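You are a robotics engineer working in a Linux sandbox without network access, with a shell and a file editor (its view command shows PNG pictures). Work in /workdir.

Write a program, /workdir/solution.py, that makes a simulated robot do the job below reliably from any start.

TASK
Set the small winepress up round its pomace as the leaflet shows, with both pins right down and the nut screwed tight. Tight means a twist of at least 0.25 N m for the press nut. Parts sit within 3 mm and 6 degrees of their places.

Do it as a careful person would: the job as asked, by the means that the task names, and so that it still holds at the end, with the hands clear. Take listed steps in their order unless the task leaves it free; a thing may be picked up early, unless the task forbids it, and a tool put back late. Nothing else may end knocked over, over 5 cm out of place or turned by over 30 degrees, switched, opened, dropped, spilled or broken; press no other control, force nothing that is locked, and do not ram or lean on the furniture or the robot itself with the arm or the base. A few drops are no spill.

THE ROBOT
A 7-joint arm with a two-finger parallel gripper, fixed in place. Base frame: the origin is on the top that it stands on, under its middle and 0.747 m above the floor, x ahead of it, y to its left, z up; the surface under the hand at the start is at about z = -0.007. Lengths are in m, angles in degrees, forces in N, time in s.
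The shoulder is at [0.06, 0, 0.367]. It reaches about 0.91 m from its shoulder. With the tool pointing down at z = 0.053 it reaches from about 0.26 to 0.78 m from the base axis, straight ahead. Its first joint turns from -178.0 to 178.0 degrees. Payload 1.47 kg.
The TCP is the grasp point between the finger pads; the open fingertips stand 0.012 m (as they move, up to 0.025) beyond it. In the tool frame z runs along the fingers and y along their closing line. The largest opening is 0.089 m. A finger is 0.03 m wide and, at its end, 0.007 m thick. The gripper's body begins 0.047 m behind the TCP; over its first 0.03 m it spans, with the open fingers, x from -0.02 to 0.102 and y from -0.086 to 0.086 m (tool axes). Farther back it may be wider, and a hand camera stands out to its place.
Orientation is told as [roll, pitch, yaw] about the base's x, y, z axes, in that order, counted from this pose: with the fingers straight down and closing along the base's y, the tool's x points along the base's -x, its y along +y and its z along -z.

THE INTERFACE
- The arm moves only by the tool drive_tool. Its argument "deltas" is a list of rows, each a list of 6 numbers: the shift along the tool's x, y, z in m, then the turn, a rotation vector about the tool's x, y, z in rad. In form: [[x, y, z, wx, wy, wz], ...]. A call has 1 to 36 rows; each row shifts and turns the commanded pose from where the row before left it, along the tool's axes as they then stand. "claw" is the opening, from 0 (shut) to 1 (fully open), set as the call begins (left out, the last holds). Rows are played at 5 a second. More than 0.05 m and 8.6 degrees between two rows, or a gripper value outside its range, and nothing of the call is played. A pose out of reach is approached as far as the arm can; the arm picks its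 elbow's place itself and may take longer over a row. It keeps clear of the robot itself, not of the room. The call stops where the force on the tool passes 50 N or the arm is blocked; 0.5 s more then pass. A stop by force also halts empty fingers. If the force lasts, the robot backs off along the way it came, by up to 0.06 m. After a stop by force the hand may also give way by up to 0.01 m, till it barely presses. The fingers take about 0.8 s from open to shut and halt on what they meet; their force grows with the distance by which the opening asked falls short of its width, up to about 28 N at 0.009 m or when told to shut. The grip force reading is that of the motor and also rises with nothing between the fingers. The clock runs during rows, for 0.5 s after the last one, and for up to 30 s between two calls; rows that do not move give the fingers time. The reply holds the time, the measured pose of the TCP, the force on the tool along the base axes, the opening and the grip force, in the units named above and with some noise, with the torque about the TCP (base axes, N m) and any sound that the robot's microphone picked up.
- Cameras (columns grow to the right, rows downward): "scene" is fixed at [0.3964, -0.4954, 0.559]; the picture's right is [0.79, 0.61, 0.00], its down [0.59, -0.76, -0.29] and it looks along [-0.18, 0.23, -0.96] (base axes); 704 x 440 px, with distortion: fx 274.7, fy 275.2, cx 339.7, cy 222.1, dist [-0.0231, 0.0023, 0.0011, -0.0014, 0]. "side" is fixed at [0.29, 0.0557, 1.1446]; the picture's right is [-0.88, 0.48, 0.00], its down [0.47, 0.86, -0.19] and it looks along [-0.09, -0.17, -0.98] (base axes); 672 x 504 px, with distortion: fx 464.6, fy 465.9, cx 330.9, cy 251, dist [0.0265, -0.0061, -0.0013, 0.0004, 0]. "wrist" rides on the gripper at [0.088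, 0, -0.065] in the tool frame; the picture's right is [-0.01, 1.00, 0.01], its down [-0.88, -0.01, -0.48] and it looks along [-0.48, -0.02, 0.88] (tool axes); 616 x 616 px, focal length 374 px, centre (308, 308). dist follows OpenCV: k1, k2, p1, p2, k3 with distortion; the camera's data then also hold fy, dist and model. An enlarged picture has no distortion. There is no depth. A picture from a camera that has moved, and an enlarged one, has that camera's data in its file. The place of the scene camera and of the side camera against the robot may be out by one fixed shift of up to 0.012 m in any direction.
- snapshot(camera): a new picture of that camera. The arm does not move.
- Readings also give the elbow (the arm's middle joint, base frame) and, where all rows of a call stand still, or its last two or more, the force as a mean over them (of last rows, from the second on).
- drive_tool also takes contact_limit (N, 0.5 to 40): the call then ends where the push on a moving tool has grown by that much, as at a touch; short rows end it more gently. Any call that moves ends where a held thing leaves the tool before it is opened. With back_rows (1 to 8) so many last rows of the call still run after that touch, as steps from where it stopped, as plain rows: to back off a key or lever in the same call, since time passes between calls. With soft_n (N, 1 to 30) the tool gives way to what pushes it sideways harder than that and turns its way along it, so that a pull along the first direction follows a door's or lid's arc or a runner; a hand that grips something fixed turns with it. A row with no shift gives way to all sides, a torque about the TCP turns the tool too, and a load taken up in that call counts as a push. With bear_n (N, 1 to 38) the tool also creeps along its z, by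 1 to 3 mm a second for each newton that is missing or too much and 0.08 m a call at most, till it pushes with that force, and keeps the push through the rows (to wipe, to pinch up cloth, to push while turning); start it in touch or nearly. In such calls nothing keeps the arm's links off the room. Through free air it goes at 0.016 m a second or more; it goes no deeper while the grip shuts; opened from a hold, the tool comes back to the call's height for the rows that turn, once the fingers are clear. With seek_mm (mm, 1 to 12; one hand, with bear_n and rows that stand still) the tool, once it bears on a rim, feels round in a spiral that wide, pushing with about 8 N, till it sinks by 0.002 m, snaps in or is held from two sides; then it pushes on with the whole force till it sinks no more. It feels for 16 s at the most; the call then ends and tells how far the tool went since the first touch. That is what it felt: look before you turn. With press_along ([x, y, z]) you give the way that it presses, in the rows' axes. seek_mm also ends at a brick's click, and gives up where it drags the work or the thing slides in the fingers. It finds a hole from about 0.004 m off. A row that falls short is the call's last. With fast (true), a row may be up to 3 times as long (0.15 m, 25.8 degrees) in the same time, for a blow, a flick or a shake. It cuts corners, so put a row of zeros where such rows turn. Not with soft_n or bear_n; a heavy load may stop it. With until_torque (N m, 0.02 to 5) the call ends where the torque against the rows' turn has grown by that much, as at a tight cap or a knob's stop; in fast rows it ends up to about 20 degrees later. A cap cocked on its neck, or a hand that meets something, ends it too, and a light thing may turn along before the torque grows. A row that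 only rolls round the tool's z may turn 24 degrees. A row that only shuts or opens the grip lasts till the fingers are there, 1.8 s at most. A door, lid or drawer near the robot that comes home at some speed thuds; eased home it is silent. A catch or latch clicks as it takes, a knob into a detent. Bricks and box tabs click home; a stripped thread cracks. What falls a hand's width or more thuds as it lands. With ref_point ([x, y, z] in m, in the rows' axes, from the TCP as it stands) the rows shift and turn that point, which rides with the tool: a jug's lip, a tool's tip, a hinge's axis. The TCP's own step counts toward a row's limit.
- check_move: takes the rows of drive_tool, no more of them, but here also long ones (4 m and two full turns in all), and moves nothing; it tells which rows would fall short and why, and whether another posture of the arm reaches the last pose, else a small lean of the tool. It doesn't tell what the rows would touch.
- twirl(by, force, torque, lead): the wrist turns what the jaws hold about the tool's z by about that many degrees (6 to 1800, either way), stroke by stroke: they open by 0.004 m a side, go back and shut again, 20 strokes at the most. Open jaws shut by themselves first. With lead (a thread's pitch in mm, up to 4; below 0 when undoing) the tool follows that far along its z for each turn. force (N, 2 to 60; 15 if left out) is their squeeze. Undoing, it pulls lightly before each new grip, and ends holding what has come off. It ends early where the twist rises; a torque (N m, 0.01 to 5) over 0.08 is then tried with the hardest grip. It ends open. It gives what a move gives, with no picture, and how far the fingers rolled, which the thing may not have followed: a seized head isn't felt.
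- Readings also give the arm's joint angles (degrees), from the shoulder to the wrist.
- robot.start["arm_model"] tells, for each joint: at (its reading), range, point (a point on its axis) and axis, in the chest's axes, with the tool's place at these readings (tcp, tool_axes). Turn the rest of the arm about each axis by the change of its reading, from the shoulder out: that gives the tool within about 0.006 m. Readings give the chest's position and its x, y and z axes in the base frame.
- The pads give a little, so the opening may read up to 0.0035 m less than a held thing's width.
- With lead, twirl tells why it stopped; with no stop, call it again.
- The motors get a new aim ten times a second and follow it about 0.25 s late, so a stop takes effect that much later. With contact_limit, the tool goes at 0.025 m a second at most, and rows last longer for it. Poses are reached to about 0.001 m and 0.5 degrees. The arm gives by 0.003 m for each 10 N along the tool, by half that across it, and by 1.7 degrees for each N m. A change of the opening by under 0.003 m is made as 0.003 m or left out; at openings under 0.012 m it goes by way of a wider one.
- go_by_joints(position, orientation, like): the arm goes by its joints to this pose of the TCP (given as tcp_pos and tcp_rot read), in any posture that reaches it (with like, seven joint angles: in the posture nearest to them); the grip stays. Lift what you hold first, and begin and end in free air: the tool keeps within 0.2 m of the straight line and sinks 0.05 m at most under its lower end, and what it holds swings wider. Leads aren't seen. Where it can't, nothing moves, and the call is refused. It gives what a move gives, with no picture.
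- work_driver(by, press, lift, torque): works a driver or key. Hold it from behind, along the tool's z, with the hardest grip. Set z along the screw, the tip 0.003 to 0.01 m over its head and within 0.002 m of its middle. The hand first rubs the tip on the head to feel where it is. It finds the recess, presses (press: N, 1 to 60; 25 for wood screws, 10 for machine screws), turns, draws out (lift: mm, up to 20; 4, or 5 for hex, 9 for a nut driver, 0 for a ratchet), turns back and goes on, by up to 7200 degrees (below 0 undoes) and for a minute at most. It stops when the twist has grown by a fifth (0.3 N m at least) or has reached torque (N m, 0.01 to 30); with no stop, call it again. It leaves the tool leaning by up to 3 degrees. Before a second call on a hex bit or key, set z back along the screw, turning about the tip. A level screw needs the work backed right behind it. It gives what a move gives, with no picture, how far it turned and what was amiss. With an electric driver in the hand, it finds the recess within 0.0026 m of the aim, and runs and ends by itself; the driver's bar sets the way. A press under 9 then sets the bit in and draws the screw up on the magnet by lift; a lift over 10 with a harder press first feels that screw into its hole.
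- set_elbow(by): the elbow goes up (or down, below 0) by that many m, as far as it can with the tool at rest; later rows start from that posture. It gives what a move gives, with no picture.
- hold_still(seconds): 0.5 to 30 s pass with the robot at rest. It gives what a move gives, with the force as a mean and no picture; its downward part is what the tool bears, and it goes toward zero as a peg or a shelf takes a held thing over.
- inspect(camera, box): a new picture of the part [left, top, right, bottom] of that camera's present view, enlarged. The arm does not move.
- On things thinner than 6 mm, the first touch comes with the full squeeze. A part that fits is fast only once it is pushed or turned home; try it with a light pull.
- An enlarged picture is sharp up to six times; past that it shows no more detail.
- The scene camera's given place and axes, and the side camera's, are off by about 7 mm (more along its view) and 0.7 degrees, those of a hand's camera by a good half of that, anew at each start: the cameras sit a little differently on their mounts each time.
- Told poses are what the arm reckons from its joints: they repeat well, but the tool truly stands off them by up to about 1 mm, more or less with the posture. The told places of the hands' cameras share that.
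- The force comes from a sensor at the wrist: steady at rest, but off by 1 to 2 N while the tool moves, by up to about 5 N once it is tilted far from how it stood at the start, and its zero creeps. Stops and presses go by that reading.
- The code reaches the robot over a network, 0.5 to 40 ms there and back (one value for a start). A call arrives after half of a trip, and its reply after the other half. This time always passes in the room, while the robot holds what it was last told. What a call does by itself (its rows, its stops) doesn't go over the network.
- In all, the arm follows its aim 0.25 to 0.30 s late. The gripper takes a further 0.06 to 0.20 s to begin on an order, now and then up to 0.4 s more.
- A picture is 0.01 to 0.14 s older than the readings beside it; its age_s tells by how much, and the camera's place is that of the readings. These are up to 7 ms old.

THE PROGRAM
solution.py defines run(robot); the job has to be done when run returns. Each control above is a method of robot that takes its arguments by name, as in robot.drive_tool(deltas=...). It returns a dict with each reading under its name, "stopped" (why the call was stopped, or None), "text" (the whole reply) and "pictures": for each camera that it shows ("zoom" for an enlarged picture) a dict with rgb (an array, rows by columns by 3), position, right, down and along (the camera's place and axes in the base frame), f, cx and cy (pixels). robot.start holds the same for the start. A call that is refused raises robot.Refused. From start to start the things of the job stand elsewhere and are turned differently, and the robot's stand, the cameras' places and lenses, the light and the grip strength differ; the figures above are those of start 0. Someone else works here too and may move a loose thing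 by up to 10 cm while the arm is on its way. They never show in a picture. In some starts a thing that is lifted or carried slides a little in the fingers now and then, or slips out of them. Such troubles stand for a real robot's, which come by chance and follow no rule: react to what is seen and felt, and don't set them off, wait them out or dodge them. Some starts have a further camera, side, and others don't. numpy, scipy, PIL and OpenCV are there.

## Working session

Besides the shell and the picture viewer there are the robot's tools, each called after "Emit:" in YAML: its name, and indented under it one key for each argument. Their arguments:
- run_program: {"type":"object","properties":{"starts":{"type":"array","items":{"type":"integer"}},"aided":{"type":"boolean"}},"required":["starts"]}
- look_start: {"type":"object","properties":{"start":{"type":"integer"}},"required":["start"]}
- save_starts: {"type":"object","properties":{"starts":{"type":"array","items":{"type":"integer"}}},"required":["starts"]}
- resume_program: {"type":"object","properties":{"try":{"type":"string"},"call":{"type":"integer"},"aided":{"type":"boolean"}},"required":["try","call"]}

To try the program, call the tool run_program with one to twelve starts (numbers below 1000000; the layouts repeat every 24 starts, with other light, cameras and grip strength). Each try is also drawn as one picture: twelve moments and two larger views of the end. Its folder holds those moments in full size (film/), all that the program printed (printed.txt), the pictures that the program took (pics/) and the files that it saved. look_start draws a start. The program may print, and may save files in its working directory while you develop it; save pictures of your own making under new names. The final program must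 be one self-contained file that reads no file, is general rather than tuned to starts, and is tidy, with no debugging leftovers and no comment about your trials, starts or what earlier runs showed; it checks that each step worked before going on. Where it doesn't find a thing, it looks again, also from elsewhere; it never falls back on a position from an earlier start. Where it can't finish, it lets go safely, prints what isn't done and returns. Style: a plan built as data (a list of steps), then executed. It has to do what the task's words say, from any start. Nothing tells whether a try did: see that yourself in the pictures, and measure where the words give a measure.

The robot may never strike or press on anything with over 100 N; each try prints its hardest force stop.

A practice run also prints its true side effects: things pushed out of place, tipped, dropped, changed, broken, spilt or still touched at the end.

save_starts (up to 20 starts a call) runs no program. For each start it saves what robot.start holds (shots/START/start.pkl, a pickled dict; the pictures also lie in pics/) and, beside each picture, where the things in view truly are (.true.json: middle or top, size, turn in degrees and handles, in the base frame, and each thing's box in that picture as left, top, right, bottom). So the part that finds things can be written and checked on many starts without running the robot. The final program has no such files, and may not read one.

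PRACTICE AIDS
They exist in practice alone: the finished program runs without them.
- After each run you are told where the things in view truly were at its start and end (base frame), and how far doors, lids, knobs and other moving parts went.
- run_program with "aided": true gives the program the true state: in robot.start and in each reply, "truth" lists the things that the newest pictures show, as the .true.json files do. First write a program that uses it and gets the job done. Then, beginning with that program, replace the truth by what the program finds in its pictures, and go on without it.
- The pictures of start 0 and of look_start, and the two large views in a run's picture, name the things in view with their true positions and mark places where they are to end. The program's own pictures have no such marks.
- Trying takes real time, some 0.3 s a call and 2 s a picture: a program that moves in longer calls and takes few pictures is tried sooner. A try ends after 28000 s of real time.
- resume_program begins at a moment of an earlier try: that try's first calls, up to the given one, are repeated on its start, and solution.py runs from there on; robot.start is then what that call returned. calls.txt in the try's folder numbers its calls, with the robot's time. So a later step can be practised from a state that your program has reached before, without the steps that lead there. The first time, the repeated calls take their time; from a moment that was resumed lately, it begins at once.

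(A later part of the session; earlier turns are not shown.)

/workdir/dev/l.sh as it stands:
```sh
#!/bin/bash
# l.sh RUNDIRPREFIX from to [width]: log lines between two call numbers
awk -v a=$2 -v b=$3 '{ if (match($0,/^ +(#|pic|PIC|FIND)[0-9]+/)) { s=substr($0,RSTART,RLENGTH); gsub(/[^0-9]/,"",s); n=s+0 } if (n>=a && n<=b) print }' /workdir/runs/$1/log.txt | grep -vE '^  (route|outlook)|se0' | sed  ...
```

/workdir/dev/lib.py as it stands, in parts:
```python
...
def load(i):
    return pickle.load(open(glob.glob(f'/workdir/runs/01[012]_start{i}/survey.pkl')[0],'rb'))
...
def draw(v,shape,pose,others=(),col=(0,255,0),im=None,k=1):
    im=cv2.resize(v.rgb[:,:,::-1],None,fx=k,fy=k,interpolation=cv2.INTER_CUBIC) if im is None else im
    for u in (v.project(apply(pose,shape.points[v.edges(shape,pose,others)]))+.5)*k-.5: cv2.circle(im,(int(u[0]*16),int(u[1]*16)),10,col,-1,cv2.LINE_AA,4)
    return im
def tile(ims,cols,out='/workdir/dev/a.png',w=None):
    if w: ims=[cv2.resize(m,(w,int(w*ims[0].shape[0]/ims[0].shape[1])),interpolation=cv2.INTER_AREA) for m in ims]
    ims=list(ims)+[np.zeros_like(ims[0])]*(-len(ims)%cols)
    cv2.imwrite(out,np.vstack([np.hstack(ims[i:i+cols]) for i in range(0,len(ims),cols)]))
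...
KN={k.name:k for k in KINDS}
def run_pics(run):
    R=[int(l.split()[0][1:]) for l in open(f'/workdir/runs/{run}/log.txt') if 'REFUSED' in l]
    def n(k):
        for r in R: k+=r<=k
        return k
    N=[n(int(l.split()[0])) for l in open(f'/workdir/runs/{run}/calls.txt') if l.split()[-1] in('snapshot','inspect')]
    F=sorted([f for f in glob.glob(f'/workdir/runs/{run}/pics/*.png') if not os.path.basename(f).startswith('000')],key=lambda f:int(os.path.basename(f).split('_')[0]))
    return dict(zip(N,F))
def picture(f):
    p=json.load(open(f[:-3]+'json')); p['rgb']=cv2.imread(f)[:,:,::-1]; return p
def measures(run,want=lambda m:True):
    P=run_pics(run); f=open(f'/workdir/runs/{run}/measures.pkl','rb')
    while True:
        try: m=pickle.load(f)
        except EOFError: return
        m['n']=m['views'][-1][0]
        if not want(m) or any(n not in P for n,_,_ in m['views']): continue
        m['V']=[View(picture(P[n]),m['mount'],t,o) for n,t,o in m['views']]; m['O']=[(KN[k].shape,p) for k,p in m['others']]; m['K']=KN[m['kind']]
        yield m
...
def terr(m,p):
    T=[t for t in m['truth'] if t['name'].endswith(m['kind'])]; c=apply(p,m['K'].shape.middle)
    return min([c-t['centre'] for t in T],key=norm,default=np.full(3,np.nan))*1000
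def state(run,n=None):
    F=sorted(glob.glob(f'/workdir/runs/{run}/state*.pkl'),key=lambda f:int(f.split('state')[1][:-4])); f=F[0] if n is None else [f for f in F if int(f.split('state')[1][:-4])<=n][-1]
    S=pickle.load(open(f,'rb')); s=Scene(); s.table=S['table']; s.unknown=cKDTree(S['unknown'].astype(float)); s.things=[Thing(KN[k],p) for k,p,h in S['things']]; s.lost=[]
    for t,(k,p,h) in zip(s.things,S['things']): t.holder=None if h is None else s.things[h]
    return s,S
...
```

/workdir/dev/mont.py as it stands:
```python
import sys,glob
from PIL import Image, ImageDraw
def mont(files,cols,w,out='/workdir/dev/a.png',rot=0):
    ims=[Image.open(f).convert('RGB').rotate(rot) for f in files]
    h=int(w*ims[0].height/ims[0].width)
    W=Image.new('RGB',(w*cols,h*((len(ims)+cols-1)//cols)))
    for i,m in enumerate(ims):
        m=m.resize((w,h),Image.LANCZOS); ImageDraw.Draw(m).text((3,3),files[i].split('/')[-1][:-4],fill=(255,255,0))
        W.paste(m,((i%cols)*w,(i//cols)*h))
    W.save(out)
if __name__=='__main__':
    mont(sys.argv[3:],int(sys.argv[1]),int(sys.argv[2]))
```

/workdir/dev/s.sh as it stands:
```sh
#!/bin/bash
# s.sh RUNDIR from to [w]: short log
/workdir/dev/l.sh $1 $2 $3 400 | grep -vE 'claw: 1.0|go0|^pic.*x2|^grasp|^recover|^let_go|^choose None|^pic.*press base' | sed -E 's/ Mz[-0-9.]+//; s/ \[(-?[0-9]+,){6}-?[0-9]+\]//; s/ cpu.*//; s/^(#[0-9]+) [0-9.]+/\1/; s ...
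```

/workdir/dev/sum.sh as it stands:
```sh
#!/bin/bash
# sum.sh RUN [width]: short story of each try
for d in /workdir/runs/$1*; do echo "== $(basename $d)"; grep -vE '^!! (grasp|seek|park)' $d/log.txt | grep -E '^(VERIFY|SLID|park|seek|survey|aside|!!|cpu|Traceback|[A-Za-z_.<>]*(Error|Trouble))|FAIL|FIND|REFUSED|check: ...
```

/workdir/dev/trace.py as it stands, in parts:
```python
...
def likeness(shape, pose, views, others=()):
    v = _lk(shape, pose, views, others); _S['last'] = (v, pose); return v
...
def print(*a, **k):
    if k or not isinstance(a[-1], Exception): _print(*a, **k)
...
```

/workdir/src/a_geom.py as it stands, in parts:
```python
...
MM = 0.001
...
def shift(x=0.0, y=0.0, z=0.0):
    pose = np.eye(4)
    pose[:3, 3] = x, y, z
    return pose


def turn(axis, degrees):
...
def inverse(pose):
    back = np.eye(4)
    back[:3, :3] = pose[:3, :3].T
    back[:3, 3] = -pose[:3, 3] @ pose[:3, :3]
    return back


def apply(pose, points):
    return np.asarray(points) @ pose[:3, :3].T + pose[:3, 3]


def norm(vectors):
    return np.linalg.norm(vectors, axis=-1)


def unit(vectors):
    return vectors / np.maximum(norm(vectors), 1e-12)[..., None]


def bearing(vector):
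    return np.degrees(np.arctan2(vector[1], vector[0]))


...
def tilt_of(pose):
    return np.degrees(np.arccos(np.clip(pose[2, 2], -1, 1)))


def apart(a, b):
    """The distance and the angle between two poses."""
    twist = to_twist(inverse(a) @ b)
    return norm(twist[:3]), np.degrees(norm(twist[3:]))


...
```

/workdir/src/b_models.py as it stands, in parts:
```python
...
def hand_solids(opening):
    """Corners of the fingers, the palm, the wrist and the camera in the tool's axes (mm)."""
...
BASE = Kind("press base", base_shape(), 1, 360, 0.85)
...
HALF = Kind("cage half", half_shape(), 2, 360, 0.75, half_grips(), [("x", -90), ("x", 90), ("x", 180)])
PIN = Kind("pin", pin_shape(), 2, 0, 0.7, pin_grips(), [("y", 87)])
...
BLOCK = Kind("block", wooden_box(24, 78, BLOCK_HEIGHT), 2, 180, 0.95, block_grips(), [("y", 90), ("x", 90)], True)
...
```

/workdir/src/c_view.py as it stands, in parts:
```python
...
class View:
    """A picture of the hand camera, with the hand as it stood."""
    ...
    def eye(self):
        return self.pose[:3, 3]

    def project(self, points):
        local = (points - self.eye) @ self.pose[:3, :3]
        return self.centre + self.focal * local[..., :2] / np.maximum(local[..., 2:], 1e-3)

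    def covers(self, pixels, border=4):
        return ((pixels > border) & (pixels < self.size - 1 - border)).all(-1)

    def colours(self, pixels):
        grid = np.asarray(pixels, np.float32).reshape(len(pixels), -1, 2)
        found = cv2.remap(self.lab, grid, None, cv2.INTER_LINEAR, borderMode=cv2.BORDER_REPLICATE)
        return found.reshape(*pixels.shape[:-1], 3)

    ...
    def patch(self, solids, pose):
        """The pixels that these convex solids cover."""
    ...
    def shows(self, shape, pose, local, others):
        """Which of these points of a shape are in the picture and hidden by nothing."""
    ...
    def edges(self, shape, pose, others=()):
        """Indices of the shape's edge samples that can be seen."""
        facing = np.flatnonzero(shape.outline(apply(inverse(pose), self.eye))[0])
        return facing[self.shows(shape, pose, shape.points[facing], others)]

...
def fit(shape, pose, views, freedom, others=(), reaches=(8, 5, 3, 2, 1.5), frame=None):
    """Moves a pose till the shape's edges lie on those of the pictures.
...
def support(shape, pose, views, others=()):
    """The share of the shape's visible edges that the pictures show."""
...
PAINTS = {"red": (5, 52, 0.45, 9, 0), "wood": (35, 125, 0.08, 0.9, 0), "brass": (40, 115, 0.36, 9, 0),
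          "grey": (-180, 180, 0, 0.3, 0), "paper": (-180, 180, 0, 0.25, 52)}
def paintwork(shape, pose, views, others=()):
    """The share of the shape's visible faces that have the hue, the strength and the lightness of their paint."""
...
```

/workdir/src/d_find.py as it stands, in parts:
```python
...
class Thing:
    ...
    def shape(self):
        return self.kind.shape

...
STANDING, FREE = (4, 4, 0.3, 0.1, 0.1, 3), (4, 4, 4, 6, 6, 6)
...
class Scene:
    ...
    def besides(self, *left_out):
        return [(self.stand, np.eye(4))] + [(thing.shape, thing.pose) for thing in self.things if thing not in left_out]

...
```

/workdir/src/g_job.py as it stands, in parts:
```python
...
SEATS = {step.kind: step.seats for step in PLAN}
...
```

```bash
cd /workdir && dev/sum.sh 027 80 24
```

```text
== 027_start71
!! fingers do not hold the cage half; FIND62 cage half True 0.75; park@291; V nut 0.3/0.5 n10@572; cpu 105 END 0.5 1.2 0.3 0.8 1.1 0.7 1.5 1.1 1.7 1.3; 
== 027_start72
  FIND29 block close=False ok=False 0.38; PIC90x1 cage half FAIL 0.04; !! cage half is not where it was; PIC94x2 cage half FAIL 0.04; FIND100 cage half True 0.69; V half 1.9/0.9 NO n1@140; PIC211x2 pin block FAIL 0.51; FIND217 pin block True 0.78; SLID227 pin 1mm 3deg 0.81 e[0.5 0.0 -1.4]; seek ['block']@336; FIND347 block False 0.02; survey@348; FIND365 block close=False ok=False 0.46; FIND381 block False 0.02; !! advance: a block was not found; seek ['block']@389; FIND396 block False 0.02; survey@397; FIND414 block close=False ok=False 0.38; FIND436 block False 0.10; !! advance: a block was not found; seek ['block']@443; FIND458 block False 0.02; survey@459; 
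== 027_start75
SLID60 cage half FAIL 0mm 0deg 0.16 e[7.1 35.5 -39.7]; !! cage half is not in the fingers as it was; aside ['cage half', '']@62; park@62; #65 go_by_joints REFUSED it found no way there; nothing moved; #68 go_by_joints REFUSED it found no way there; nothing moved; SLID69 cage half FAIL 0mm 0deg 0.13 e[-26.1 -24.6 -41.2]; PIC80x2 press base FAIL 0.05; !! recover: the press base is not where it was; survey@81; PIC115x2 cage half FAIL 0.17; FIND121 cage half True 0.72; SLID180 cage half 15mm 5deg 0.76 e[0.9 -11.9 -1.0]; !! cage half does not go into its place; aside ['cage half', '']@216; park@216; SLID220 cage half 1mm 4deg 0.76 e[-8.7 -6.1 0.8]; SLID246 cage half 5mm 3deg 0.74 e[-9.5 -8.1 1.2]; SLID277 cage half 0mm 3deg 0.72 e[-4.0 -10.7 -0.2]; !! cage half does not go into its place; aside ['cage half', '']@281; park@281; SLID351 cage half 1mm 4deg 0.78 e[-4.1 -10.6 -1.1]; !! cage half does not go into its place; 
== 027_start76
SLID97 cage half 7mm 5deg 0.89 e[-1.2 -0.8 0.1]; #137 the held thing left the tool; !! fingers do not hold the pin; seek ['pin']@148; FIND155 pin True 0.88; SLID261 board 2mm 6deg 0.87 e[0.1 -0.3 0.5]; SLID353 block 3mm 1deg 0.86 e[-0.3 -0.2 -0.4]; park@382; SLID415 block 1mm 6deg 0.89 e[-1.2 1.6 -0.8]; V block 3.2/0.3 NO n7@430; #524 the held thing left the tool; !! fingers do not hold the nut; seek ['nut']@535; FIND555 nut True 0.91; #568 the held thing left the tool; !! fingers do not hold the nut; seek ['nut']@580; FIND592 nut True 0.85; V nut 0.5/0.2 n10@701; cpu 122 END 1.1 0.6 1.0 1.0 1.3 1.4 1.3 0.9 1.3 0.4; 
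== 027_start77
SLID90 cage half 3mm 2deg 0.90 e[-0.6 -0.9 0.6]; SLID122 pin 10mm 1deg 0.98 e[2.8 -0.0 2.7]; SLID127 pin 1mm 4deg 0.97 e[0.4 -1.5 2.8]; #253 the held thing left the tool; !! fingers do not hold the board; seek ['board']@263; FIND277 board True 0.80; SLID301 board 1mm 4deg 0.96 e[-0.2 0.0 1.1]; #333 the held thing left the tool; !! fingers do not hold the block; seek ['block']@346; FIND364 block True 0.87; SLID433 block 1mm 4deg 0.95 e[0.3 -1.0 0.9]; V nut 0.2/0.4 n10@584; cpu 105 END 1.6 1.1 1.6 1.0 0.5 0.6 1.9 1.6 0.8 0.8; 
== 027_start79
#52 the held thing left the tool; !! fingers do not hold the cage half; FIND66 cage half True 0.80; #340 the held thing left the tool; !! fingers do not hold the block; seek ['block']@374; FIND384 block True 0.82; #446 go_by_joints REFUSED it found no way there; nothing moved; #460 go_by_joints REFUSED it found no way there; nothing moved; V nut 0.5/0.9 n10@628; cpu 109 END 1.7 0.7 1.0 1.5 2.3 1.8 1.5 0.7 1.3 1.3; 
== 027_start80
SLID134 pin 1mm 6deg 0.66 e[0.1 0.2 2.4]; SLID178 pin 3mm 0deg 0.89 e[0.1 0.8 1.6]; #262 the held thing left the tool; !! fingers do not hold the board; seek ['board']@272; FIND282 board True 0.78; SLID505 nut 2mm 7deg 0.74 e[-0.5 0.3 1.3]; SLID515 nut 1mm 22deg 0.83 e[-0.5 1.1 2.1]; V nut 0.6/0.6 n10@643; cpu 112 END 0.4 0.5 0.4 0.2 1.5 1.1 1.0 0.8 0.5 0.6; 
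== 027_start81
#119 heard: thud,thud | stopped: the held thing left the tool; !! fingers do not hold the pin; FIND132 pin True 0.83; SLID149 pin 2mm 3deg 0.87 e[-2.5 2.5 0.8]; park@234; SLID253 pin 2mm 4deg 0.92 e[-1.3 0.4 -5.4]; PIC334x1 pin FAIL 0.27; !! pin is not where it was; SLID500 plate 6mm 0deg 0.91 e[0.2 0.1 1.3]; #527 the held thing left the tool; !! fingers do not hold the nut; FIND540 nut True 0.82; #554 the held thing left the tool; !! fingers do not hold the nut; FIND565 nut True 0.86; V nut 0.3/0.4 n10@670; cpu 120 END 2.8 0.7 1.5 7.7/10deg 2.3 1.1 0.8 0.7 0.7 0.8; 
== 027_start82
#126 the held thing left the tool; !! fingers do not hold the pin; FIND138 pin False 0.03; seek ['pin']@139; FIND146 pin True 0.85; SLID193 pin 1mm 10deg 0.94 e[-1.6 0.3 -10.2]; park@194; #198 heard: thud | the held thing left the tool; !! fingers do not hold the pin; seek ['pin']@205; FIND214 pin True 0.76; SLID227 pin 1mm 32deg 0.88 e[0.1 -8.2 -24.8]; SLID234 pin 2mm 31deg 0.95 e[0.5 -0.7 -0.5]; #512 the held thing left the tool; !! fingers do not hold the block; FIND523 block True 0.93; SLID538 block 1mm 3deg 0.90 e[-0.2 -0.1 -1.8]; SLID576 plate 3mm 0deg 0.92 e[0.4 -0.5 -0.6]; V nut 0.3/0.3 n10@703; cpu 117 END 1.9 1.9 1.3 1.7 1.1 0.4 0.9 2.0 0.9 0.4; 
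```

```bash
cd /workdir && dev/s.sh 027_start81 250 275 150 | grep -v 'route\|outlook' | head -32; echo ...; dev/s.sh 027_start81 300 345 150 | grep -v 'route\|outlook' | grep -E 'pin|VERIFY|!!|lead|advance|slide|choose' | head -30
```

```text
#250 dr10 {cl4} T[205.6 60.0 31.7 91.5 1.0 -38.2] F[-0.6,0.2,0] o26.4 g0 
#251 dr1 {claw: 0} T[205.6 60.0 31.5 91.5 1.0 -38.2] F[-0.3,0.3,-0.1] o15.6 g28 
#252 dr4 {cl12} H[202.7 172.0 22.1 171.0 1.3 -57.2] F[-0.1,0.2,-0.9] o15.6 g28 
PIC253x1 pin (held) 0.93 d=[-2.7 -0.1 1.7 0 -1.0 0.3] at[203.2 171.1 17.2 167.2 1.1 -57.2] err[-1.0 0.4 -4.3] yaw-10.4 tilt 86.2/87
SLID253 pin 2mm 4deg 0.92 e[-1.3 0.4 -5.4]
TIP254 0.97/0.88 d=[10.0 -2.8 0.3] at[203.3 171.5 23.5 177.1 1.0 -57.3]
#255 dr5 H[124.3 181.2 31.1 144.6 21.6 -43.9] F[0.1,0.3,-0.3] o15.6 g28 
#256 dr8 H[57.3 138.7 117.5 166.3 15.3 -8.4] F[0,0.1,-0.9] o15.6 g28 
#257 dr11 H[-84.1 -0.2 201.1 180.0 0.1 0.2] F[0.5,0.4,-1.5] o15.6 g28 
#258 dr1 {cl3} H[-84.2 -0.5 200.9 180.0 0.1 0.2] F[0.4,0.1,-1.8] o15.6 g28 
pic259x1 pin (held) 0.95 d=[-1.0 -0.2 0.8 0.1 0.8 0.4] at[-84.4 -0.3 201.1 179.7 0.8 -0.2] err[-0.8 -0.5 1.1] yaw-30.0 tilt 0.8/2
tip260 0.96/0.98 d=[-0.2 0.1 0] at[-84.2 -0.4 201.1 179.7 0.7 -0.1]
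#261 dr4 {cl6} H[-85.2 0.5 200.1 -179.9 0.1 0.1] F[0.5,0.4,-1.7] o15.6 g28 
#262 dr6 {cl3} H[-85.3 0.3 177.7 -179.9 0.1 0.1] F[0.4,0.5,-1.6] o15.6 g28 
pic263x1 pin (held) 0.94 d=[-0.1 0.1 0.2 -0.1 -0.1 0.2] at[-84.8 0.7 177.6 180.0 -0.1 -0.1] err[0.2 -1.8 0.6] yaw-30.7 tilt 0.1/3
tip264 0.87/0.95 d=[0.5 0.3 0] at[-85.3 0.4 177.6 180.0 0.2 0.1]
#265 dr8 {cl3} H[-85.8 1.0 148.4 -179.9 0.2 0] F[0.2,0.5,-1.8] o15.6 g28 
#267 dr4 {cl6} H[-85.3 -0.8 149.3 -180.0 0.2 0.1] F[0.3,0.3,-1.4] o15.6 g28 
PIC268x1 cage half 0.79 d=[1.7 -1.5 0.1 0 0 -0.1] at[2.2 -0.2 45.1 -0.1 0 0] err[1.1 0.3 0.5] yaw0.2 tilt 0.1/0
PIC268x1 cage half 0.85 d=[-1.4 1.3 -0.5 0.1 0 -0.4] at[1.9 -0.9 44.5 179.5 0 0.1] err[-1.6 -1.1 -0.1] yaw-0.2 tilt 0.1/0
lead [-2.1 0]
#269 dr4 {cl6} H[-82.4 0.5 149.0 -180.0 0.2 0.1] F[0.6,0.3,-1.7] o15.6 g28 
#270 dr4 {cl6} H[-82.6 -0.6 149.9 -179.9 0.2 0.1] F[0.6,0.3,-2.0] o15.6 g28 
#271 dr4 {cl6} H[-83.1 0.2 148.7 -180.0 0.2 0.1] F[0.3,0.2,-2.0] o15.6 g28 
#272 dr36 {cl3} H[-84.0 -0.1 95.2 -179.9 0.2 0.1] F[0.8,0.2,-1.6] o15.6 g28 
#273 dr36 {cl3} H[-84.6 0.1 85.8 -179.9 0.3 0] F[0.5,0.3,-2.5] o15.6 g28 row 8: touch
#275 dr4 {cl6} H[-85.1 0.1 87.5 -179.9 -0.3 0.2] F[0.4,0.5,-1.4] o15.6 g28 
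...
PIC327x2 pin 0.58 d=[-0.3 0.5 -0.1 -0.1 -0.1 0] at[80.2 0.2 47.9 0.2 -0.4 0.1] err[7.4 7.3 -1.0] yaw-65.4 tilt 0.4/11
PIC327x2 pin 0.52 d=[0.1 -0.2 -0.1 0 0 0] at[-87.3 1.2 47.9 180.0 -0.2 0.3] err[0.4 0.5 -0.1] yaw-29.7 tilt 0.3/1
VERIFY board 0.4/0.1 n4@327
advance ['pins']
slide cost 1.2 g7 w16 pick[-64 492 173 -28 20 0] put[-64 496 173 -27 20 0]
PIC332x2 pin 0.53 d=[0.1 1.7 -0.2 0.2 0 0] at[80.3 1.9 47.7 0.2 -0.4 0] err[8.9 7.2 -1.2] yaw-65.5 tilt 0.4/11
PIC334x1 pin FAIL 0.27 d=[0 0 0 0 0 0] at[80.3 1.9 47.7 0.2 -0.4 0] err[8.9 7.2 -1.2] yaw-65.5 tilt 0.4/11
!! grasp: the pin is not where it was
!! advance: the pin is not where it was
PIC340x2 pin 0.55 d=[-1.3 -0.3 -0.1 0.1 0.2 0] at[79.0 1.6 47.6 0.2 -0.2 -0.1] err[8.7 8.1 -1.4] yaw-65.4 tilt 0.2/11
PIC340x2 pin 0.66 d=[0.1 -0.1 0 0 0 0] at[-87.4 1.3 48.0 180.0 -0.2 0.3] err[0.7 0.4 -0.1] yaw-29.7 tilt 0.3/1
advance ['pins']
slide cost 1.7 g5 w16 pick[-64 491 172 138 -20 0] put[-64 496 173 138 -20 0]
PIC344x2 pin 0.59 d=[0.1 0 -0.2 0 0 0] at[79.1 1.6 47.4 0.2 -0.1 -0.1] err[8.8 8.0 -1.6] yaw-65.4 tilt 0.2/11
```

```bash
cd /workdir && dev/s.sh 027_start81 147 218 140 | grep -v 'route\|outlook\|cl6\|press base' | head -50; dev/s.sh 027_start81 346 372 140 | grep -v 'route\|outlook\|cl6\|press base' | head -20
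```

```text
#147 dr1 {claw: 0} T[406.4 99.5 124.5 -131.9 -23.2 -27.5] F[0.1,0.6,-0.5] o15.6 g28 
#148 dr11 {cl12} H[413.1 110.8 59.1 -131.3 1.5 0.5] F[-0.1,0.6,-1.6] o15.6 g28 
PIC149x1 pin (held) 0.86 d=[-1.4 -0.3 0.3 0 -5.2 -0.6] at[421.4 118.7 59.9 -130.9 -2.2 -3.2] err[-1.1 1.4 1.0] yaw-78.6 tilt 4.0/1
SLID149 pin 2mm 3deg 0.87 e[-2.5 2.5 0.8]
tip150 0.89/0.96 d=[-0.3 0 0] at[418.8 116.0 59.6 -131.0 -0.7 -1.9]
#151 dr15 H[151.2 32.3 142.8 -25.8 0.4 -0.2] F[0,0.1,-0.2] o15.6 g28 
#152 dr4 H[86.1 -1.4 199.7 0.2 -0.2 -0.1] F[0.1,-0.1,0.7] o15.6 g28 
#154 dr1 {cl3} H[85.7 -0.7 200.7 0.2 0.1 0] F[-0.3,-0.1,0.6] o15.6 g28 
pic155x1 pin (held) 0.85 d=[0.1 -0.2 0.4 0 0.1 0] at[85.6 -0.5 200.3 0.2 0 0] err[-0.2 -2.8 0.2] yaw-79.5 tilt 0.1/3
tip156 0.95/0.96 d=[0.6 0 0] at[86.3 -0.5 200.3 0.2 -0.3 0]
#158 dr6 {cl3} H[84.7 0.2 177.0 0.1 -0.2 0] F[0.3,-0.2,0.7] o15.6 g28 
pic159x1 pin (held) 0.85 d=[-0.1 -0.1 0.1 0 0.1 0.2] at[84.7 0.1 177.0 0 -0.3 0.1] err[0.7 -2.8 0] yaw-79.7 tilt 0.3/3
tip160 0.96/0.96 d=[0.1 0.1 0] at[84.8 0.2 177.0 0 -0.3 0.1]
#162 dr8 {cl3} H[85.9 0.2 149.7 0 -0.4 0.1] F[0.2,0,0.3] o15.6 g28 
pic165x1 cage half 0.87 d=[-0.1 -0.1 -0.2 -0.1 0 0.1] at[0.5 1.3 44.8 0 0 -0.1] err[1.6 0.1 0.2] yaw0.4 tilt 0.1/0
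pic165x1 cage half 0.78 d=[0.6 -0.2 -0.1 0 0 0.1] at[0.5 0.5 44.9 179.9 0 0] err[-0.4 0 0.2] yaw0.3 tilt 0.1/0
lead [0.5 0.8]
#167 dr36 {cl3} H[85.1 0.8 95.0 -0.1 -0.4 0.1] F[-0.1,-0.1,0.5] o15.6 g28 
#168 dr36 {cl3} H[83.7 0.2 79.3 0 0.1 0.2] F[0.1,0.1,1.5] o15.6 g28 row 13: touch
#173 dr26 {cl3} H[86.0 0.5 79.6 0.5 -0.3 0.1] F[-0.2,-0.4,1.3] o15.6 g28 row 4: touch
#178 dr26 {cl3} H[84.4 0.4 79.4 -0.2 0.2 -0.2] F[-0.2,-0.2,1.0] o15.6 g28 row 3: touch
#183 dr26 {cl3} H[85.8 -1.8 79.5 0.4 0.1 0.2] F[0.1,-0.3,1.1] o15.6 g28 row 3: touch
#188 dr26 {cl3} H[84.9 1.4 79.3 0.3 -0.1 -0.3] F[0.1,-0.5,1.4] o15.6 g28 row 3: touch
#193 dr26 {cl3} H[88.3 0.8 79.6 0 0.1 0] F[-0.1,0,1.3] o15.6 g28 row 3: touch
#196 dr26 {cl3} H[82.1 -0.1 78.9 0 0.1 0] F[0,-0.2,1.5] o15.6 g28 row 4: touch
#201 dr26 {cl3} H[88.6 0.3 79.3 0.5 -0.4 0.2] F[-0.1,-0.1,0.5] o15.6 g28 row 3: touch
#206 dr26 {cl3} H[80.5 -0.4 59.4 0 0.3 0] F[0,-0.3,1.4] o15.6 g28 row 17: touch
#211 dr13 {cl3} H[85.8 -0.2 56.1 0.1 0 -0.2] F[-0.3,-0.8,0.2] o15.6 g28 row 5: touch
#215 dr11 {cl3} H[87.1 -0.2 48.9 0.1 0.1 -0.2] F[0,-0.8,1.2] o15.6 g28 row 9: touch
PIC352x1 pin 0.61 d=[-1.2 1.2 0 0 0 0] at[80.0 0.1 47.4 165.2 -0.1 -0.1] err[7.3 7.1 -1.6] yaw-80.4 tilt 0.2/11
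#354 dr11 {cl4} T[87.0 -2.5 179.6 165.4 18.6 -4.9] F[0,-0.2,1.0] o25.6 g0 
#355 dr1 {claw: 0} T[87.0 -2.6 179.7 165.4 18.6 -4.8] F[-0.1,0.1,1.2] o16.0 g28 
pic356x1 cage half 0.84 d=[0.6 -0.5 -0.5 0.2 0.2 0.5] at[-1.0 -1.7 44.5 -1.2 0 0.1] err[1.1 -0.7 0] yaw0.1 tilt 0.1/0
PIC356x1 cage half 0.87 d=[-0.8 2.0 -0.1 0.4 0.3 -0.3] at[-2.2 -1.2 44.9 179.0 0.3 -0.6] err[-1.3 0.4 -0.1] yaw-0.6 tilt 0.7/0
lead [-1.4 -3.5]
#360 dr5 {cl3} H[82.6 1.3 48.3 0.5 0.8 0] F[-0.1,0,0.8] o15.6 g28 row 3: touch
PIC366x2 cage half 0.81 d=[-2.7 -0.7 -0.7 0.7 0.2 0] at[0.5 -0.6 44.1 179.1 0.1 0] err[-1.9 0.4 -0.6] yaw-0.3 tilt 0.1/0
PIC366x2 pin 0.59 d=[-0.3 0.1 0.3 0 -0.1 0] at[83.5 0.7 48.3 0.2 -0.1 0] err[4.6 8.3 -1.0] yaw-61.1 tilt 0/10
PIC366x2 pin 0.61 d=[-3.4 0.2 -0.6 -0.1 -0.3 0] at[-84.0 1.1 47.4 180.0 0.1 0.3] err[0.1 0.6 0.2] yaw-28.3 tilt 0.2/1
VERIFY pin 1.7/0.0 n5@366
advance ['boards']
choose cost 24.0 g416 w15 pick[-44 226 56 35 10 0] put[-55 435 175 -142 10 0]
```

```bash
cd /workdir && cat > /tmp/v.py <<'EOF'
exec(open('/workdir/dev/lib.py').read())
ims=[]
def test(run,ns=None,show=False):
    for m in measures(run,lambda m:m['kind']=='pin' and not m['held'] and not m.get('find') and len(m['views'])==2 and m['before'][2,3]>.03 and (ns is None or m['n'] in ns)):
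        B=[p for k,p in m['others'] if k=='press base'][0]; seat=min((B@s for s in SEATS[PIN]),key=lambda s:apart(s,m['before'])[0]); lug=seat@shift(z=.089)
        H=[np.eye(4)]+[turn('z',a)@turn('y',-11.5) for a in range(-100,101,25)]
        L=[]
        for h in H:
            p=fit(PIN.shape,lug@h@shift(z=-.089),m['V'],(1,1,.5,1,1,.1),m['O'],(5,3,2,1.5),lug); L.append((likeness(PIN.shape,p,m['V'],m['O']),p))
        b=max(L[1:],key=lambda l:l[0]); tt=min([t for t in m['truth'] if t['name']=='locking pin'],key=lambda t:norm(t['centre']-lug[:3,3]))['tilt']
        print(f"{m['n']} t{tt} {L[0][0]:.2f}/{b[0]:.2f}",end=' | ')
        if show:
            for v in m['V']:
                ims.append(cv2.getRectSubPix(draw(v,PIN.shape,L[0][1],m['O'],k=2),(200,200),tuple(2*v.project(apply(seat,[0,0,.07])))))
    print()
if __name__=='__main__':
    test('027_start81',range(0,370),True); tile(ims[:18],6)
    for r in('027_start80','027_start79','026_start62'): test(r,range(0,300))
EOF
OMP_NUM_THREADS=1 python3 /tmp/v.py
```

```text
221 t11 0.43/0.71 | 293 t11 0.26/0.64 | 293 t2 0.46/0.33 | 327 t11 0.24/0.62 | 327 t1 0.36/0.45 | 332 t11 0.46/0.47 | 340 t11 0.30/0.50 | 340 t1 0.45/0.49 | 344 t11 0.34/0.48 | 366 t10 0.49/0.56 | 366 t1 0.59/0.60 | 
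158 t0 0.62/0.35 | 198 t0 0.66/0.25 | 198 t0 0.69/0.39 | 229 t0 0.57/0.28 | 229 t0 0.60/0.36 | 271 t0 0.64/0.24 | 271 t0 0.68/0.30 | 
198 t1 0.73/0.42 | 246 t0 0.58/0.61 | 246 t0 0.72/0.39 | 284 t0 0.61/0.52 | 284 t0 0.62/0.41 | 
148 t1 0.56/0.26 | 196 t1 0.52/0.27 | 196 t0 0.58/0.33 | 233 t1 0.62/0.28 | 233 t0 0.69/0.40 | 268 t1 0.65/0.33 | 268 t0 0.55/0.33 | 
```

View /workdir/dev/a.png

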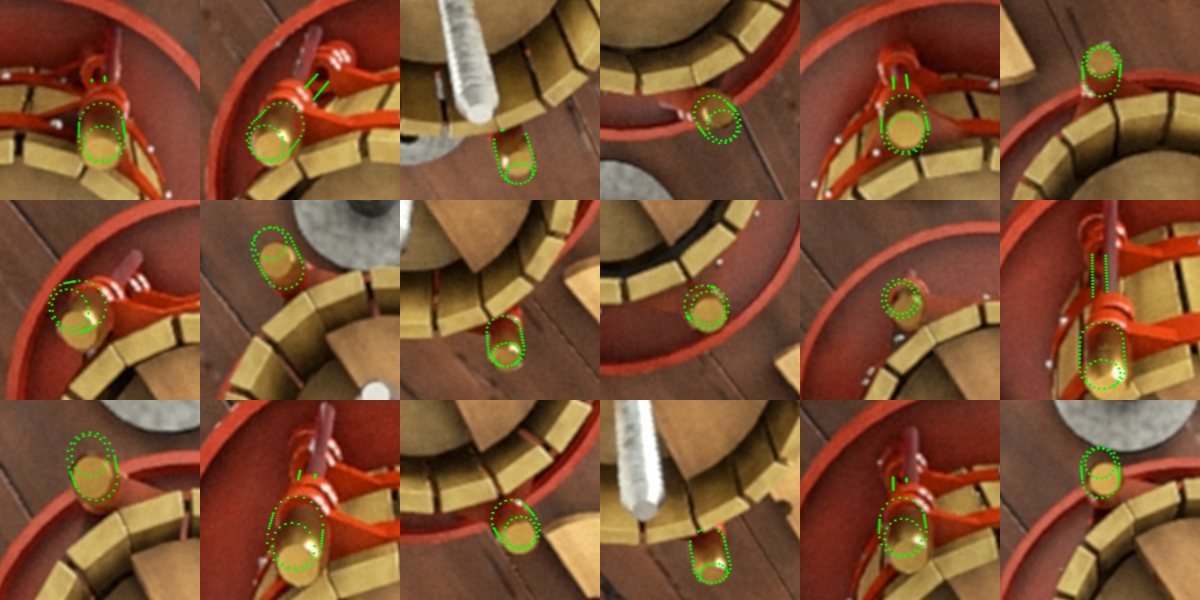

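```bash
cd /workdir && dev/s.sh 027_start75 44 135 165 | grep -v 'route\|outlook\|cl6' | grep -E 'half|base|^#(4[4-9]|5|6|7[0-3])|choose' | head -52; python3 dev/mont.py 3 420 runs/027_start75/m060_cagehalf.jpg runs/027_start75/m069_cagehalf.jpg runs/027_start75/m180_cagehalf.jpg
```

```text
pic47x1 cage half 0.78 d=[-0.4 -0.4 0.1 0 0 -0.5] at[225.5 95.5 0.1 125.2 -0.1 0] err[0.1 -0.5 0.7] yaw-0.7 tilt 0.1/0
#49 dr10 {cl4} T[174.2 54.1 115.4 125.4 14.5 -20.7] F[0.1,-0.1,-0.2] o22.4 g0 
#50 dr1 {claw: 0} T[174.3 54.1 116.1 125.4 14.6 -20.7] F[0.1,-0.2,1.0] o12.9 g27 
#51 dr5 {cl12} H[225.1 95.8 19.5 125.2 -0.1 0] F[0.1,-0.4,-2.4] o12.9 g28 
PIC52x1 cage half (held) 0.93 d=[-1.2 0.8 -1.3 0.2 0.4 -1.2] at[225.9 96.9 20.5 126.4 -0.1 -0.5] err[-0.7 -1.4 1.9] yaw-0.5 tilt 0.6/0
#53 dr8 H[207.6 159.5 114.7 77.8 -0.4 -0.7] F[0.3,-0.7,-2.3] o12.9 g28 
#54 dr7 H[73.9 131.2 120.8 22.7 -1.0 -0.7] F[4.5,-6.1,5.5] o11.9 g28 
#56 dr4 H[-7.0 64.1 121.2 0.6 0.2 -2.1] F[16.8,-0.8,19.6] o14.5 g28 
#59 dr4 {cl3} H[-6.6 64.2 121.8 0.2 0.6 -2.4] F[0.2,-0.4,-2.1] o14.5 g27 row 2: touch
PIC60x1 cage half (held) FAIL 0.16 d=[0 0 0 0 0 0] at[-6.6 64.2 121.8 0.2 0.6 -2.4] err[7.1 35.5 -39.7] yaw10.3 tilt 2.5/66
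SLID60 cage half FAIL 0mm 0deg 0.16 e[7.1 35.5 -39.7]
!! advance: the cage half is not in the fingers as it was
#61 dr5 {cl12} H[-6.4 64.3 141.4 0.3 0.7 -2.5] F[0.4,-0.3,-2.0] o14.5 g28 
aside ['cage half', '']
choose cost 15.8 g124 w12 pick[-12 385 253 -90 -25 3] put[-35 441 109 78 -26 0]
#62 dr8 H[125.4 144.2 143.5 62.5 0.9 -0.2] F[0.2,-0.2,-2.5] o14.5 g28 
#63 dr9 H[193.4 191.4 50.5 129.1 -0.2 0.4] F[0.1,-0.3,-2.2] o14.5 g28 
#65 go_by_joints REFUSED it found no way there; nothing moved
#66 dr2 H[196.3 196.3 50.3 144.8 -0.3 0.2] F[0.1,-0.5,-2.2] o14.5 g28 
#68 go_by_joints REFUSED it found no way there; nothing moved
PIC69x1 cage half (held) FAIL 0.13 d=[0 0 0 0 0 0] at[196.1 196.7 49.9 145.1 0 0.2] err[-26.1 -24.6 -41.2] yaw5.2 tilt 0.2/66
SLID69 cage half FAIL 0mm 0deg 0.13 e[-26.1 -24.6 -41.2]
#70 dr8 {cl4} H[196.0 197.3 20.6 144.9 -0.3 -0.2] F[-0.2,-0.4,-2.3] o14.5 g28 
#71 dr18 {cl3} H[196.6 197.4 0.3 144.9 -0.3 -0.2] F[0.3,-0.5,-2.2] o14.5 g28 row 16: touch
PIC80x2 press base FAIL 05 d=[0 0 0 0 0 0] at[0 0 0 0 0 0] err[-47.3 23.6 21.1] yaw0.1 tilt 0.2/0
!! recover: the press base is not where it was
PIC115x2 cage half FAIL 0.17 d=[0 0 0 0 0 0] at[180.4 148.3 0.2 145.4 -0.2 -0.1] err[-21.7 -21.7 13.9] yaw-50.0 tilt 0.3/90
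FIND121 cage half close=True ok=True 0.72 at[128.7 195.1 71.6 -164.7 15.1 -55.3] err[2.1 -11.7 -1.2] yaw-0.1 tilt 90.0/90
choose cost 17.5 g50 w12 pick[25 391 109 45 -26 0] put[-15 377 153 -85 -26 0]
choose cost 23.2 g105 w12 pick[-42 484 44 10 -57 42] put[-29 297 153 -11 26 0]
PIC130x2 cage half 0.84 d=[-0.6 -1.4 -0.3 0 0 -0.1] at[-256.5 74.0 0.9 170.1 0 0.1] err[-0.2 -0.5 1.7] yaw-0.3 tilt 0.1/0
pic132x1 cage half 0.82 d=[-0.2 0.3 -0.1 0 0 0.2] at[-256.3 73.7 0.8 170.4 0 0.1] err[-0.6 -0.7 1.5] yaw-0.0 tilt 0.1/0
```

View /workdir/dev/a.png

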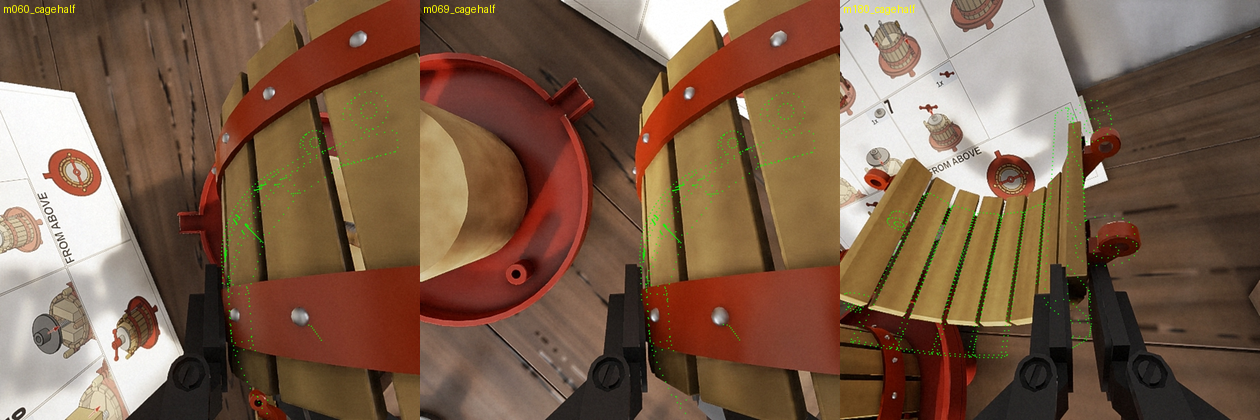

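```bash
cd /workdir && cat > /tmp/w.py <<'EOF'
exec(open('/workdir/dev/lib.py').read())
for m in measures('027_start75',lambda m:m['kind']=='cage half' and m['n'] in(47,52)):
    B=[p for k,p in m['others'] if k=='press base'][0]; O=[(KN[k].shape,p) for k,p in m['others'] if k!='press base']+[(HALF.shape,m['after'])]
    print(m['n'],len(m['V'][0].edges(BASE.shape,B,O)),likeness(BASE.shape,B,m['V'],O))
for m in measures('027_start75',lambda m:m['kind']=='cage half' and 115<m['n']<280 and norm(terr(m,m['after']))>5):
    L=[]
    for z in range(-30,31,6):
        p=fit(HALF.shape,m['after']@shift(z=z*MM),m['V'],(2,2,3,2,2,2),m['O'],(8,5,3,2,1.5)); L.append('%.2f:%.0f'%(likeness(HALF.shape,p,m['V'],m['O']),norm(terr(m,p))))
    print(m['n'],len(m['V']),int(m['held']),round(tilt_of(m['after'])),'%.2f'%m['like'],terr(m,m['after']).round(),*L)
EOF
OMP_NUM_THREADS=1 python3 /tmp/w.py | awk 'NR<8 || NR%4==0';  dev/s.sh 027_start75 172 192 165 | grep -v 'route\|outlook\|cl6' | head -16
```

```text
47 361 0.030402769518848596
52 305 0.02491737407774389
PIC175x1 cage half 0.68 d=[-1.5 0.9 -0.7 0 -0.1 0.1] at[130.6 194.6 72.0 -164.7 15.1 -55.3] err[1.7 -13.4 -1.0] yaw-0.2 tilt 90.1/90
#177 dr11 {cl4} T[220.8 99.8 51.7 68.4 22.7 -47.2] F[-0.1,-0.5,0] o22.4 g0 
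#178 dr1 {claw: 0} T[221.8 99.9 52.8 68.2 22.8 -47.2] F[-0.7,-0.7,1.8] o11.6 g28 
#179 dr16 {cl12} H[129.9 194.9 149.7 -164.7 15.0 -55.3] F[0.1,-0.4,-2.6] o10.6 g27 
PIC180x1 cage half (held) 0.59 d=[0.5 -0.7 -3.4 -3.7 -3.9 -0.1] at[132.2 195.7 141.3 -165.5 13.3 -55.5] err[-17.5 -12.9 0.6] yaw2.1 tilt 84.9/85
SLID180 cage half 15mm 5deg 0.76 e[0.9 -11.9 -1.0]
#181 dr7 H[115.2 209.9 150.1 -176.9 0.3 -41.6] F[0.1,-0.4,-2.0] o10.6 g28 
#182 dr16 H[0.8 -50.9 113.5 -179.7 -0.1 0.1] F[-0.2,-0.2,-2.1] o10.6 g28 
#183 dr1 {cl3} H[0.9 -50.8 113.9 -179.7 -0.1 0.1] F[-0.3,-0.2,-2.2] o10.6 g28 
pic184x1 cage half (held) 0.73 d=[-0.3 -0.5 0.4 0.1 1.5 1.0] at[2.8 -47.7 113.4 179.3 -1.0 -1.0] err[-4.8 -8.3 0.2] yaw18.9 tilt 1.5/2
#187 dr8 {cl3} H[-0.6 -22.7 107.4 -179.6 0.1 0.3] F[-0.5,0.3,-2.3] o10.6 g28 
pic188x1 cage half (held) 0.73 d=[0 0 -0.8 -0.1 0.4 -0.3] at[-0.2 -22.0 108.2 -179.3 -0.1 -0.1] err[-4.9 -9.4 0.6] yaw19.3 tilt 0.2/0
#191 dr15 {cl3} H[-0.1 -21.7 50.6 -179.6 0.3 0] F[-0.3,-0.4,-1.5] o9.9 g28 row 15: touchTraceback (most recent call last):
  File "/tmp/w.py", line 5, in <module>
    for m in measures('027_start75',lambda m:m['kind']=='cage half' and 115<m['n']<280 and norm(terr(m,m['after']))>5):
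             ~~~~~~~~^^^^^^^^^^^^^^^^^^^^^^^^^^^^^^^^^^^^^^^^^^^^^^^^^^^^^^^^^^^^^^^^^^^^^^^^^^^^^^^^^^^^^^^^^^^^^^^^^
  File "<string>", line 51, in measures
  File "/tmp/w.py", line 5, in <lambda>
    for m in measures('027_start75',lambda m:m['kind']=='cage half' and 115<m['n']<280 and norm(terr(m,m['after']))>5):
                                                                                                ~~~~^^^^^^^^^^^^^^
  File "<string>", line 59, in terr
KeyError: 'K'
```

```bash
cd /workdir && grep -iE '^ *find(29|365) ' runs/027_start72/log.txt | cut -c1-140 | sed -E 's/ at\[[^]]*\]//; s/close=False//' | grep -E 'block|board'; cat > /tmp/w.py <<'EOF'
exec(open('/workdir/dev/lib.py').read())
run='027_start72'; s,S=state(run); P=run_pics(run)
def tool_of(p):
    m=next(measures(run)); v=m['V'][0]; return inverse(v.told)@v.tool
T=tool_of(0); V=[View(picture(P[n]),S['mount'],np.eye(4),89) for n in sorted(P) if n<30]
for v in V: v.tool=v.told@T
ims=[]
for c,y in(((.509,.072),16),((.301,.266),32)):
    p=shift(*c,s.table)@turn('z',y); W=[v for v in V if v.covers(v.project(apply(p,BLOCK.shape.coarse))).mean()>.4]; p=fit(BLOCK.shape,p,W,STANDING)
    print(c,[(round(support(BLOCK.shape,p,[v]),2),round(paintwork(BLOCK.shape,p,[v]),2),v.colours(v.project(apply(p,[[0,0,.034]]))).round()) for v in W])
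    ims+=[cv2.getRectSubPix(v.rgb[:,:,::-1].copy(),(200,200),tuple(v.project(p[:3,3]))) for v in W]
tile(ims,6)
EOF
OMP_NUM_THREADS=1 python3 /tmp/w.py | sed 's/np.float64//g; s/, dtype=float32//g; s/array//g'
```

```text
  find29 board  ok=True 0.71 err[0.8 0.4 -1.2] yaw-0.3 tilt 0.0/0 cpu 4
  find29 board  ok=True 0.65 err[0.7 0.2 -1.3] yaw0.0 tilt 0.0/0 cpu 2
  find29 pin block  ok=True 0.80 cpu 1
  find29 block  ok=True 0.79 err[1.4 0.4 -1.1] yaw1.2 tilt 0.0/0 cpu 1
  FIND29 block  ok=False 0.38 err[226.3 -881.8 -1.2] yaw28.2 tilt 0.0/0 cpu 2
  FIND365 block  ok=False 0.46 err[7.8 -6.0 -6.2] yaw-0.1 tilt 90.0/0 cpu 4
(0.509, 0.072) [(0.0, (1.0), ([[11., -1., -3.]])), ((0.77), (0.43), ([[76., -9., 12.]])), ((0.84), (0.09), ([[ 82., -10.,  13.]])), ((0.8), (0.12), ([[ 82., -10.,  13.]])), ((0.81), (0.27), ([[73., -9., 12.]])), ((0.88), (0.43), ([[ 82., -10.,  12.]])), ((0.71), (0.78), ([[ 3., -0., -1.]])), ((0.8), (0.72), ([[71., -9., 14.]])), ((0.87), (0.69), ([[70., -9., 12.]]))]
(0.301, 0.266) [((0.71), (0.13), ([[ 84., -10.,   9.]])), ((0.82), (0.03), ([[ 82., -10.,   9.]])), ((0.89), (0.03), ([[ 87., -10.,   8.]])), ((0.7), (0.89), ([[22., -2., -3.]])), (0.0, (1.0), ([[19., -2., -4.]])), (0.0, (1.0), ([[41., -4., -7.]])), ((0.82), (0.29), ([[75., -9.,  8.]]))]
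```

View /workdir/dev/a.png

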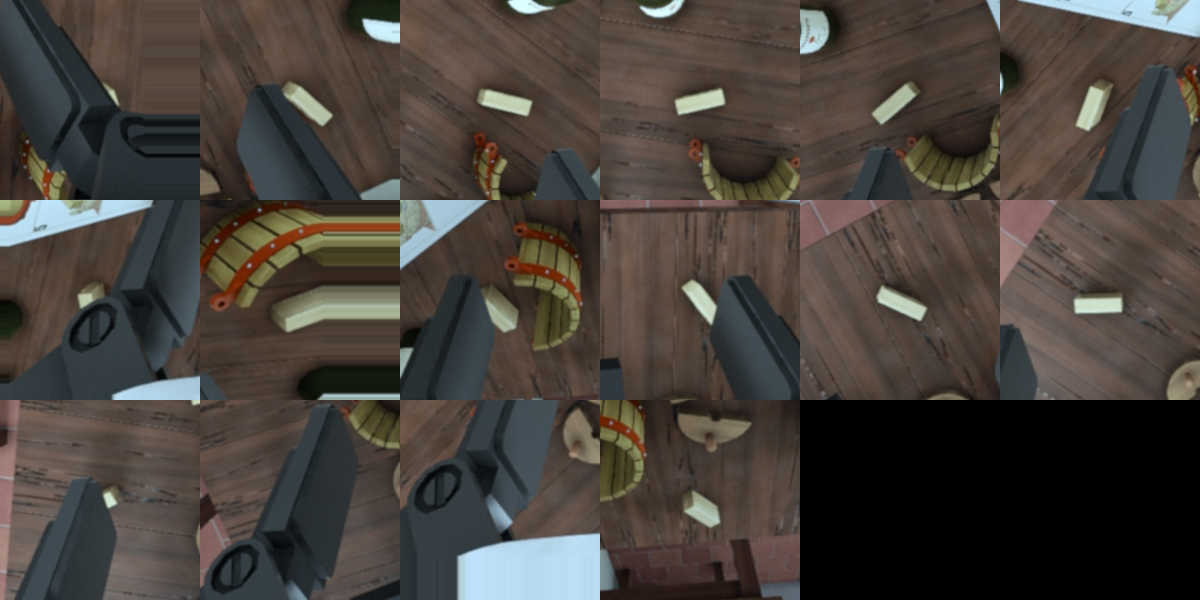

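```bash
cd /workdir && cat > /tmp/c.py <<'EOF'
exec(open('/workdir/dev/lib.py').read())
D={}
for run in sorted(glob.glob('runs/02[1-7]_*')):
    run=run[5:]; k=run.split('start')[1]
    if k in D or not os.path.exists(f'runs/{run}/measures.pkl'): continue
    try: s,S=state(run); v=next(measures(run))['V'][0]
    except Exception: continue
    P=run_pics(run); T=inverse(v.told)@v.tool
    V=[View(picture(f),S['mount'],np.eye(4),89) for f in [f'runs/{run}/pics/000_wrist.png']+[P[n] for n in sorted(P)[:12]]]; F=[]; R={}
    for v in V:
        v.tool=v.told@T; mask=cv2.erode(v.patch([c*MM for c in hand_solids(89)[:2]+hand_solids(89)[5:7]],v.tool),np.ones((15,15)))>0; F.append(v.rgb[mask].mean(0))
    for t in s.things:
        for v in V[1:]:
            sh=t.shape; facing=(unit(apply(inverse(t.pose),v.eye)-sh.spots)*sh.normals).sum(1)>.4; i=np.flatnonzero(facing&np.isin(sh.paints,list(PAINTS)))[::3]; i=i[v.shows(sh,t.pose,sh.spots[i],s.besides(t))]
            if len(i):
                rgb=cv2.cvtColor(v.colours(v.project(apply(t.pose,sh.spots[i])))[None],cv2.COLOR_Lab2RGB)[0]
                for p in set(sh.paints[i]): R.setdefault((t.kind.name,str(p)),[]).append(rgb[sh.paints[i]==p])
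    D[k]=(np.array(F),{n:np.vstack(r) for n,r in R.items()})
pickle.dump(D,open('/tmp/col.pkl','wb'))
EOF
cat > /tmp/c2.py <<'EOF'
exec(open('/workdir/dev/lib.py').read()); D=pickle.load(open('/tmp/col.pkl','rb')); print(len(D))
ref=np.median([F.mean(0)/F.mean() for F,_ in D.values()],0); print(ref)
for key in D['51'][1]:
    o=[]
    for mode in range(3):
        H=[]
        for k,(F,R) in D.items():
            if key not in R: continue
            f=[ref,F[0],F[1:].mean(0)][mode]; g=ref*f.mean()/f; L,a,b=cv2.cvtColor(np.clip(R[key]*g,0,1).astype(np.float32)[None],cv2.COLOR_RGB2Lab)[0].T
            h,s=bearing([a,b]),np.hypot(a,b)/(L+16); p=PAINTS[key[1]]; H.append([np.median(h),np.median(s),np.mean((h>=p[0])&(h<=p[1])&(s>=p[2])&(s<=p[3])&(L>=p[4]))])
        H=np.array(H); o.append('h%4.0f..%4.0f s%.2f..%.2f ok%.2f'%(H[:,0].min(),H[:,0].max(),H[:,1].min(),H[:,1].max(),H[:,2].min()))
    print('%-10s %-5s'%key,' | '.join(o))
EOF
OMP_NUM_THREADS=1 timeout 560 python3 /tmp/c.py; python3 /tmp/c2.py
```

```text
53
[1.08 0.99 0.94]
press base red   h  13..  48 s0.54..1.00 ok0.69 | h  20..  46 s0.67..1.02 ok0.81 | h  18..  46 s0.65..1.00 ok0.76
press base wood  h  55.. 121 s0.27..0.50 ok0.77 | h  63..  89 s0.31..0.50 ok0.98 | h  65..  92 s0.28..0.49 ok0.98
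leaflet    paper h-139.. 158 s0.01..0.15 ok0.79 | h-115.. 123 s0.02..0.14 ok0.79 | h-149.. 127 s0.02..0.14 ok0.79
cage half  red   h  17..  48 s0.69..1.19 ok0.66 | h  24..  45 s0.77..1.15 ok0.75 | h  23..  45 s0.74..1.14 ok0.74
cage half  wood  h  56..  99 s0.32..0.70 ok0.95 | h  55..  79 s0.39..0.65 ok0.96 | h  56..  80 s0.39..0.64 ok0.96
board      wood  h  51..  91 s0.21..0.59 ok0.98 | h  52..  78 s0.32..0.61 ok0.98 | h  52..  80 s0.28..0.59 ok0.97
plate      grey  h-148.. 167 s0.02..0.15 ok0.96 | h  25..  86 s0.02..0.09 ok0.97 | h-124.. 114 s0.01..0.08 ok0.97
nut        red   h  19..  47 s0.59..1.08 ok0.79 | h  23..  45 s0.61..1.04 ok0.83 | h  22..  45 s0.59..1.02 ok0.81
pin block  wood  h  56.. 113 s0.20..0.43 ok0.99 | h  66..  87 s0.26..0.43 ok0.99 | h  66..  91 s0.25..0.42 ok0.98
block      wood  h  57.. 125 s0.14..0.42 ok0.49 | h  70..  93 s0.17..0.43 ok1.00 | h  72.. 101 s0.16..0.42 ok0.99
pin        brass h  51..  98 s0.37..0.73 ok0.60 | h  55..  81 s0.46..0.70 ok0.84 | h  57..  84 s0.45..0.70 ok0.81
```

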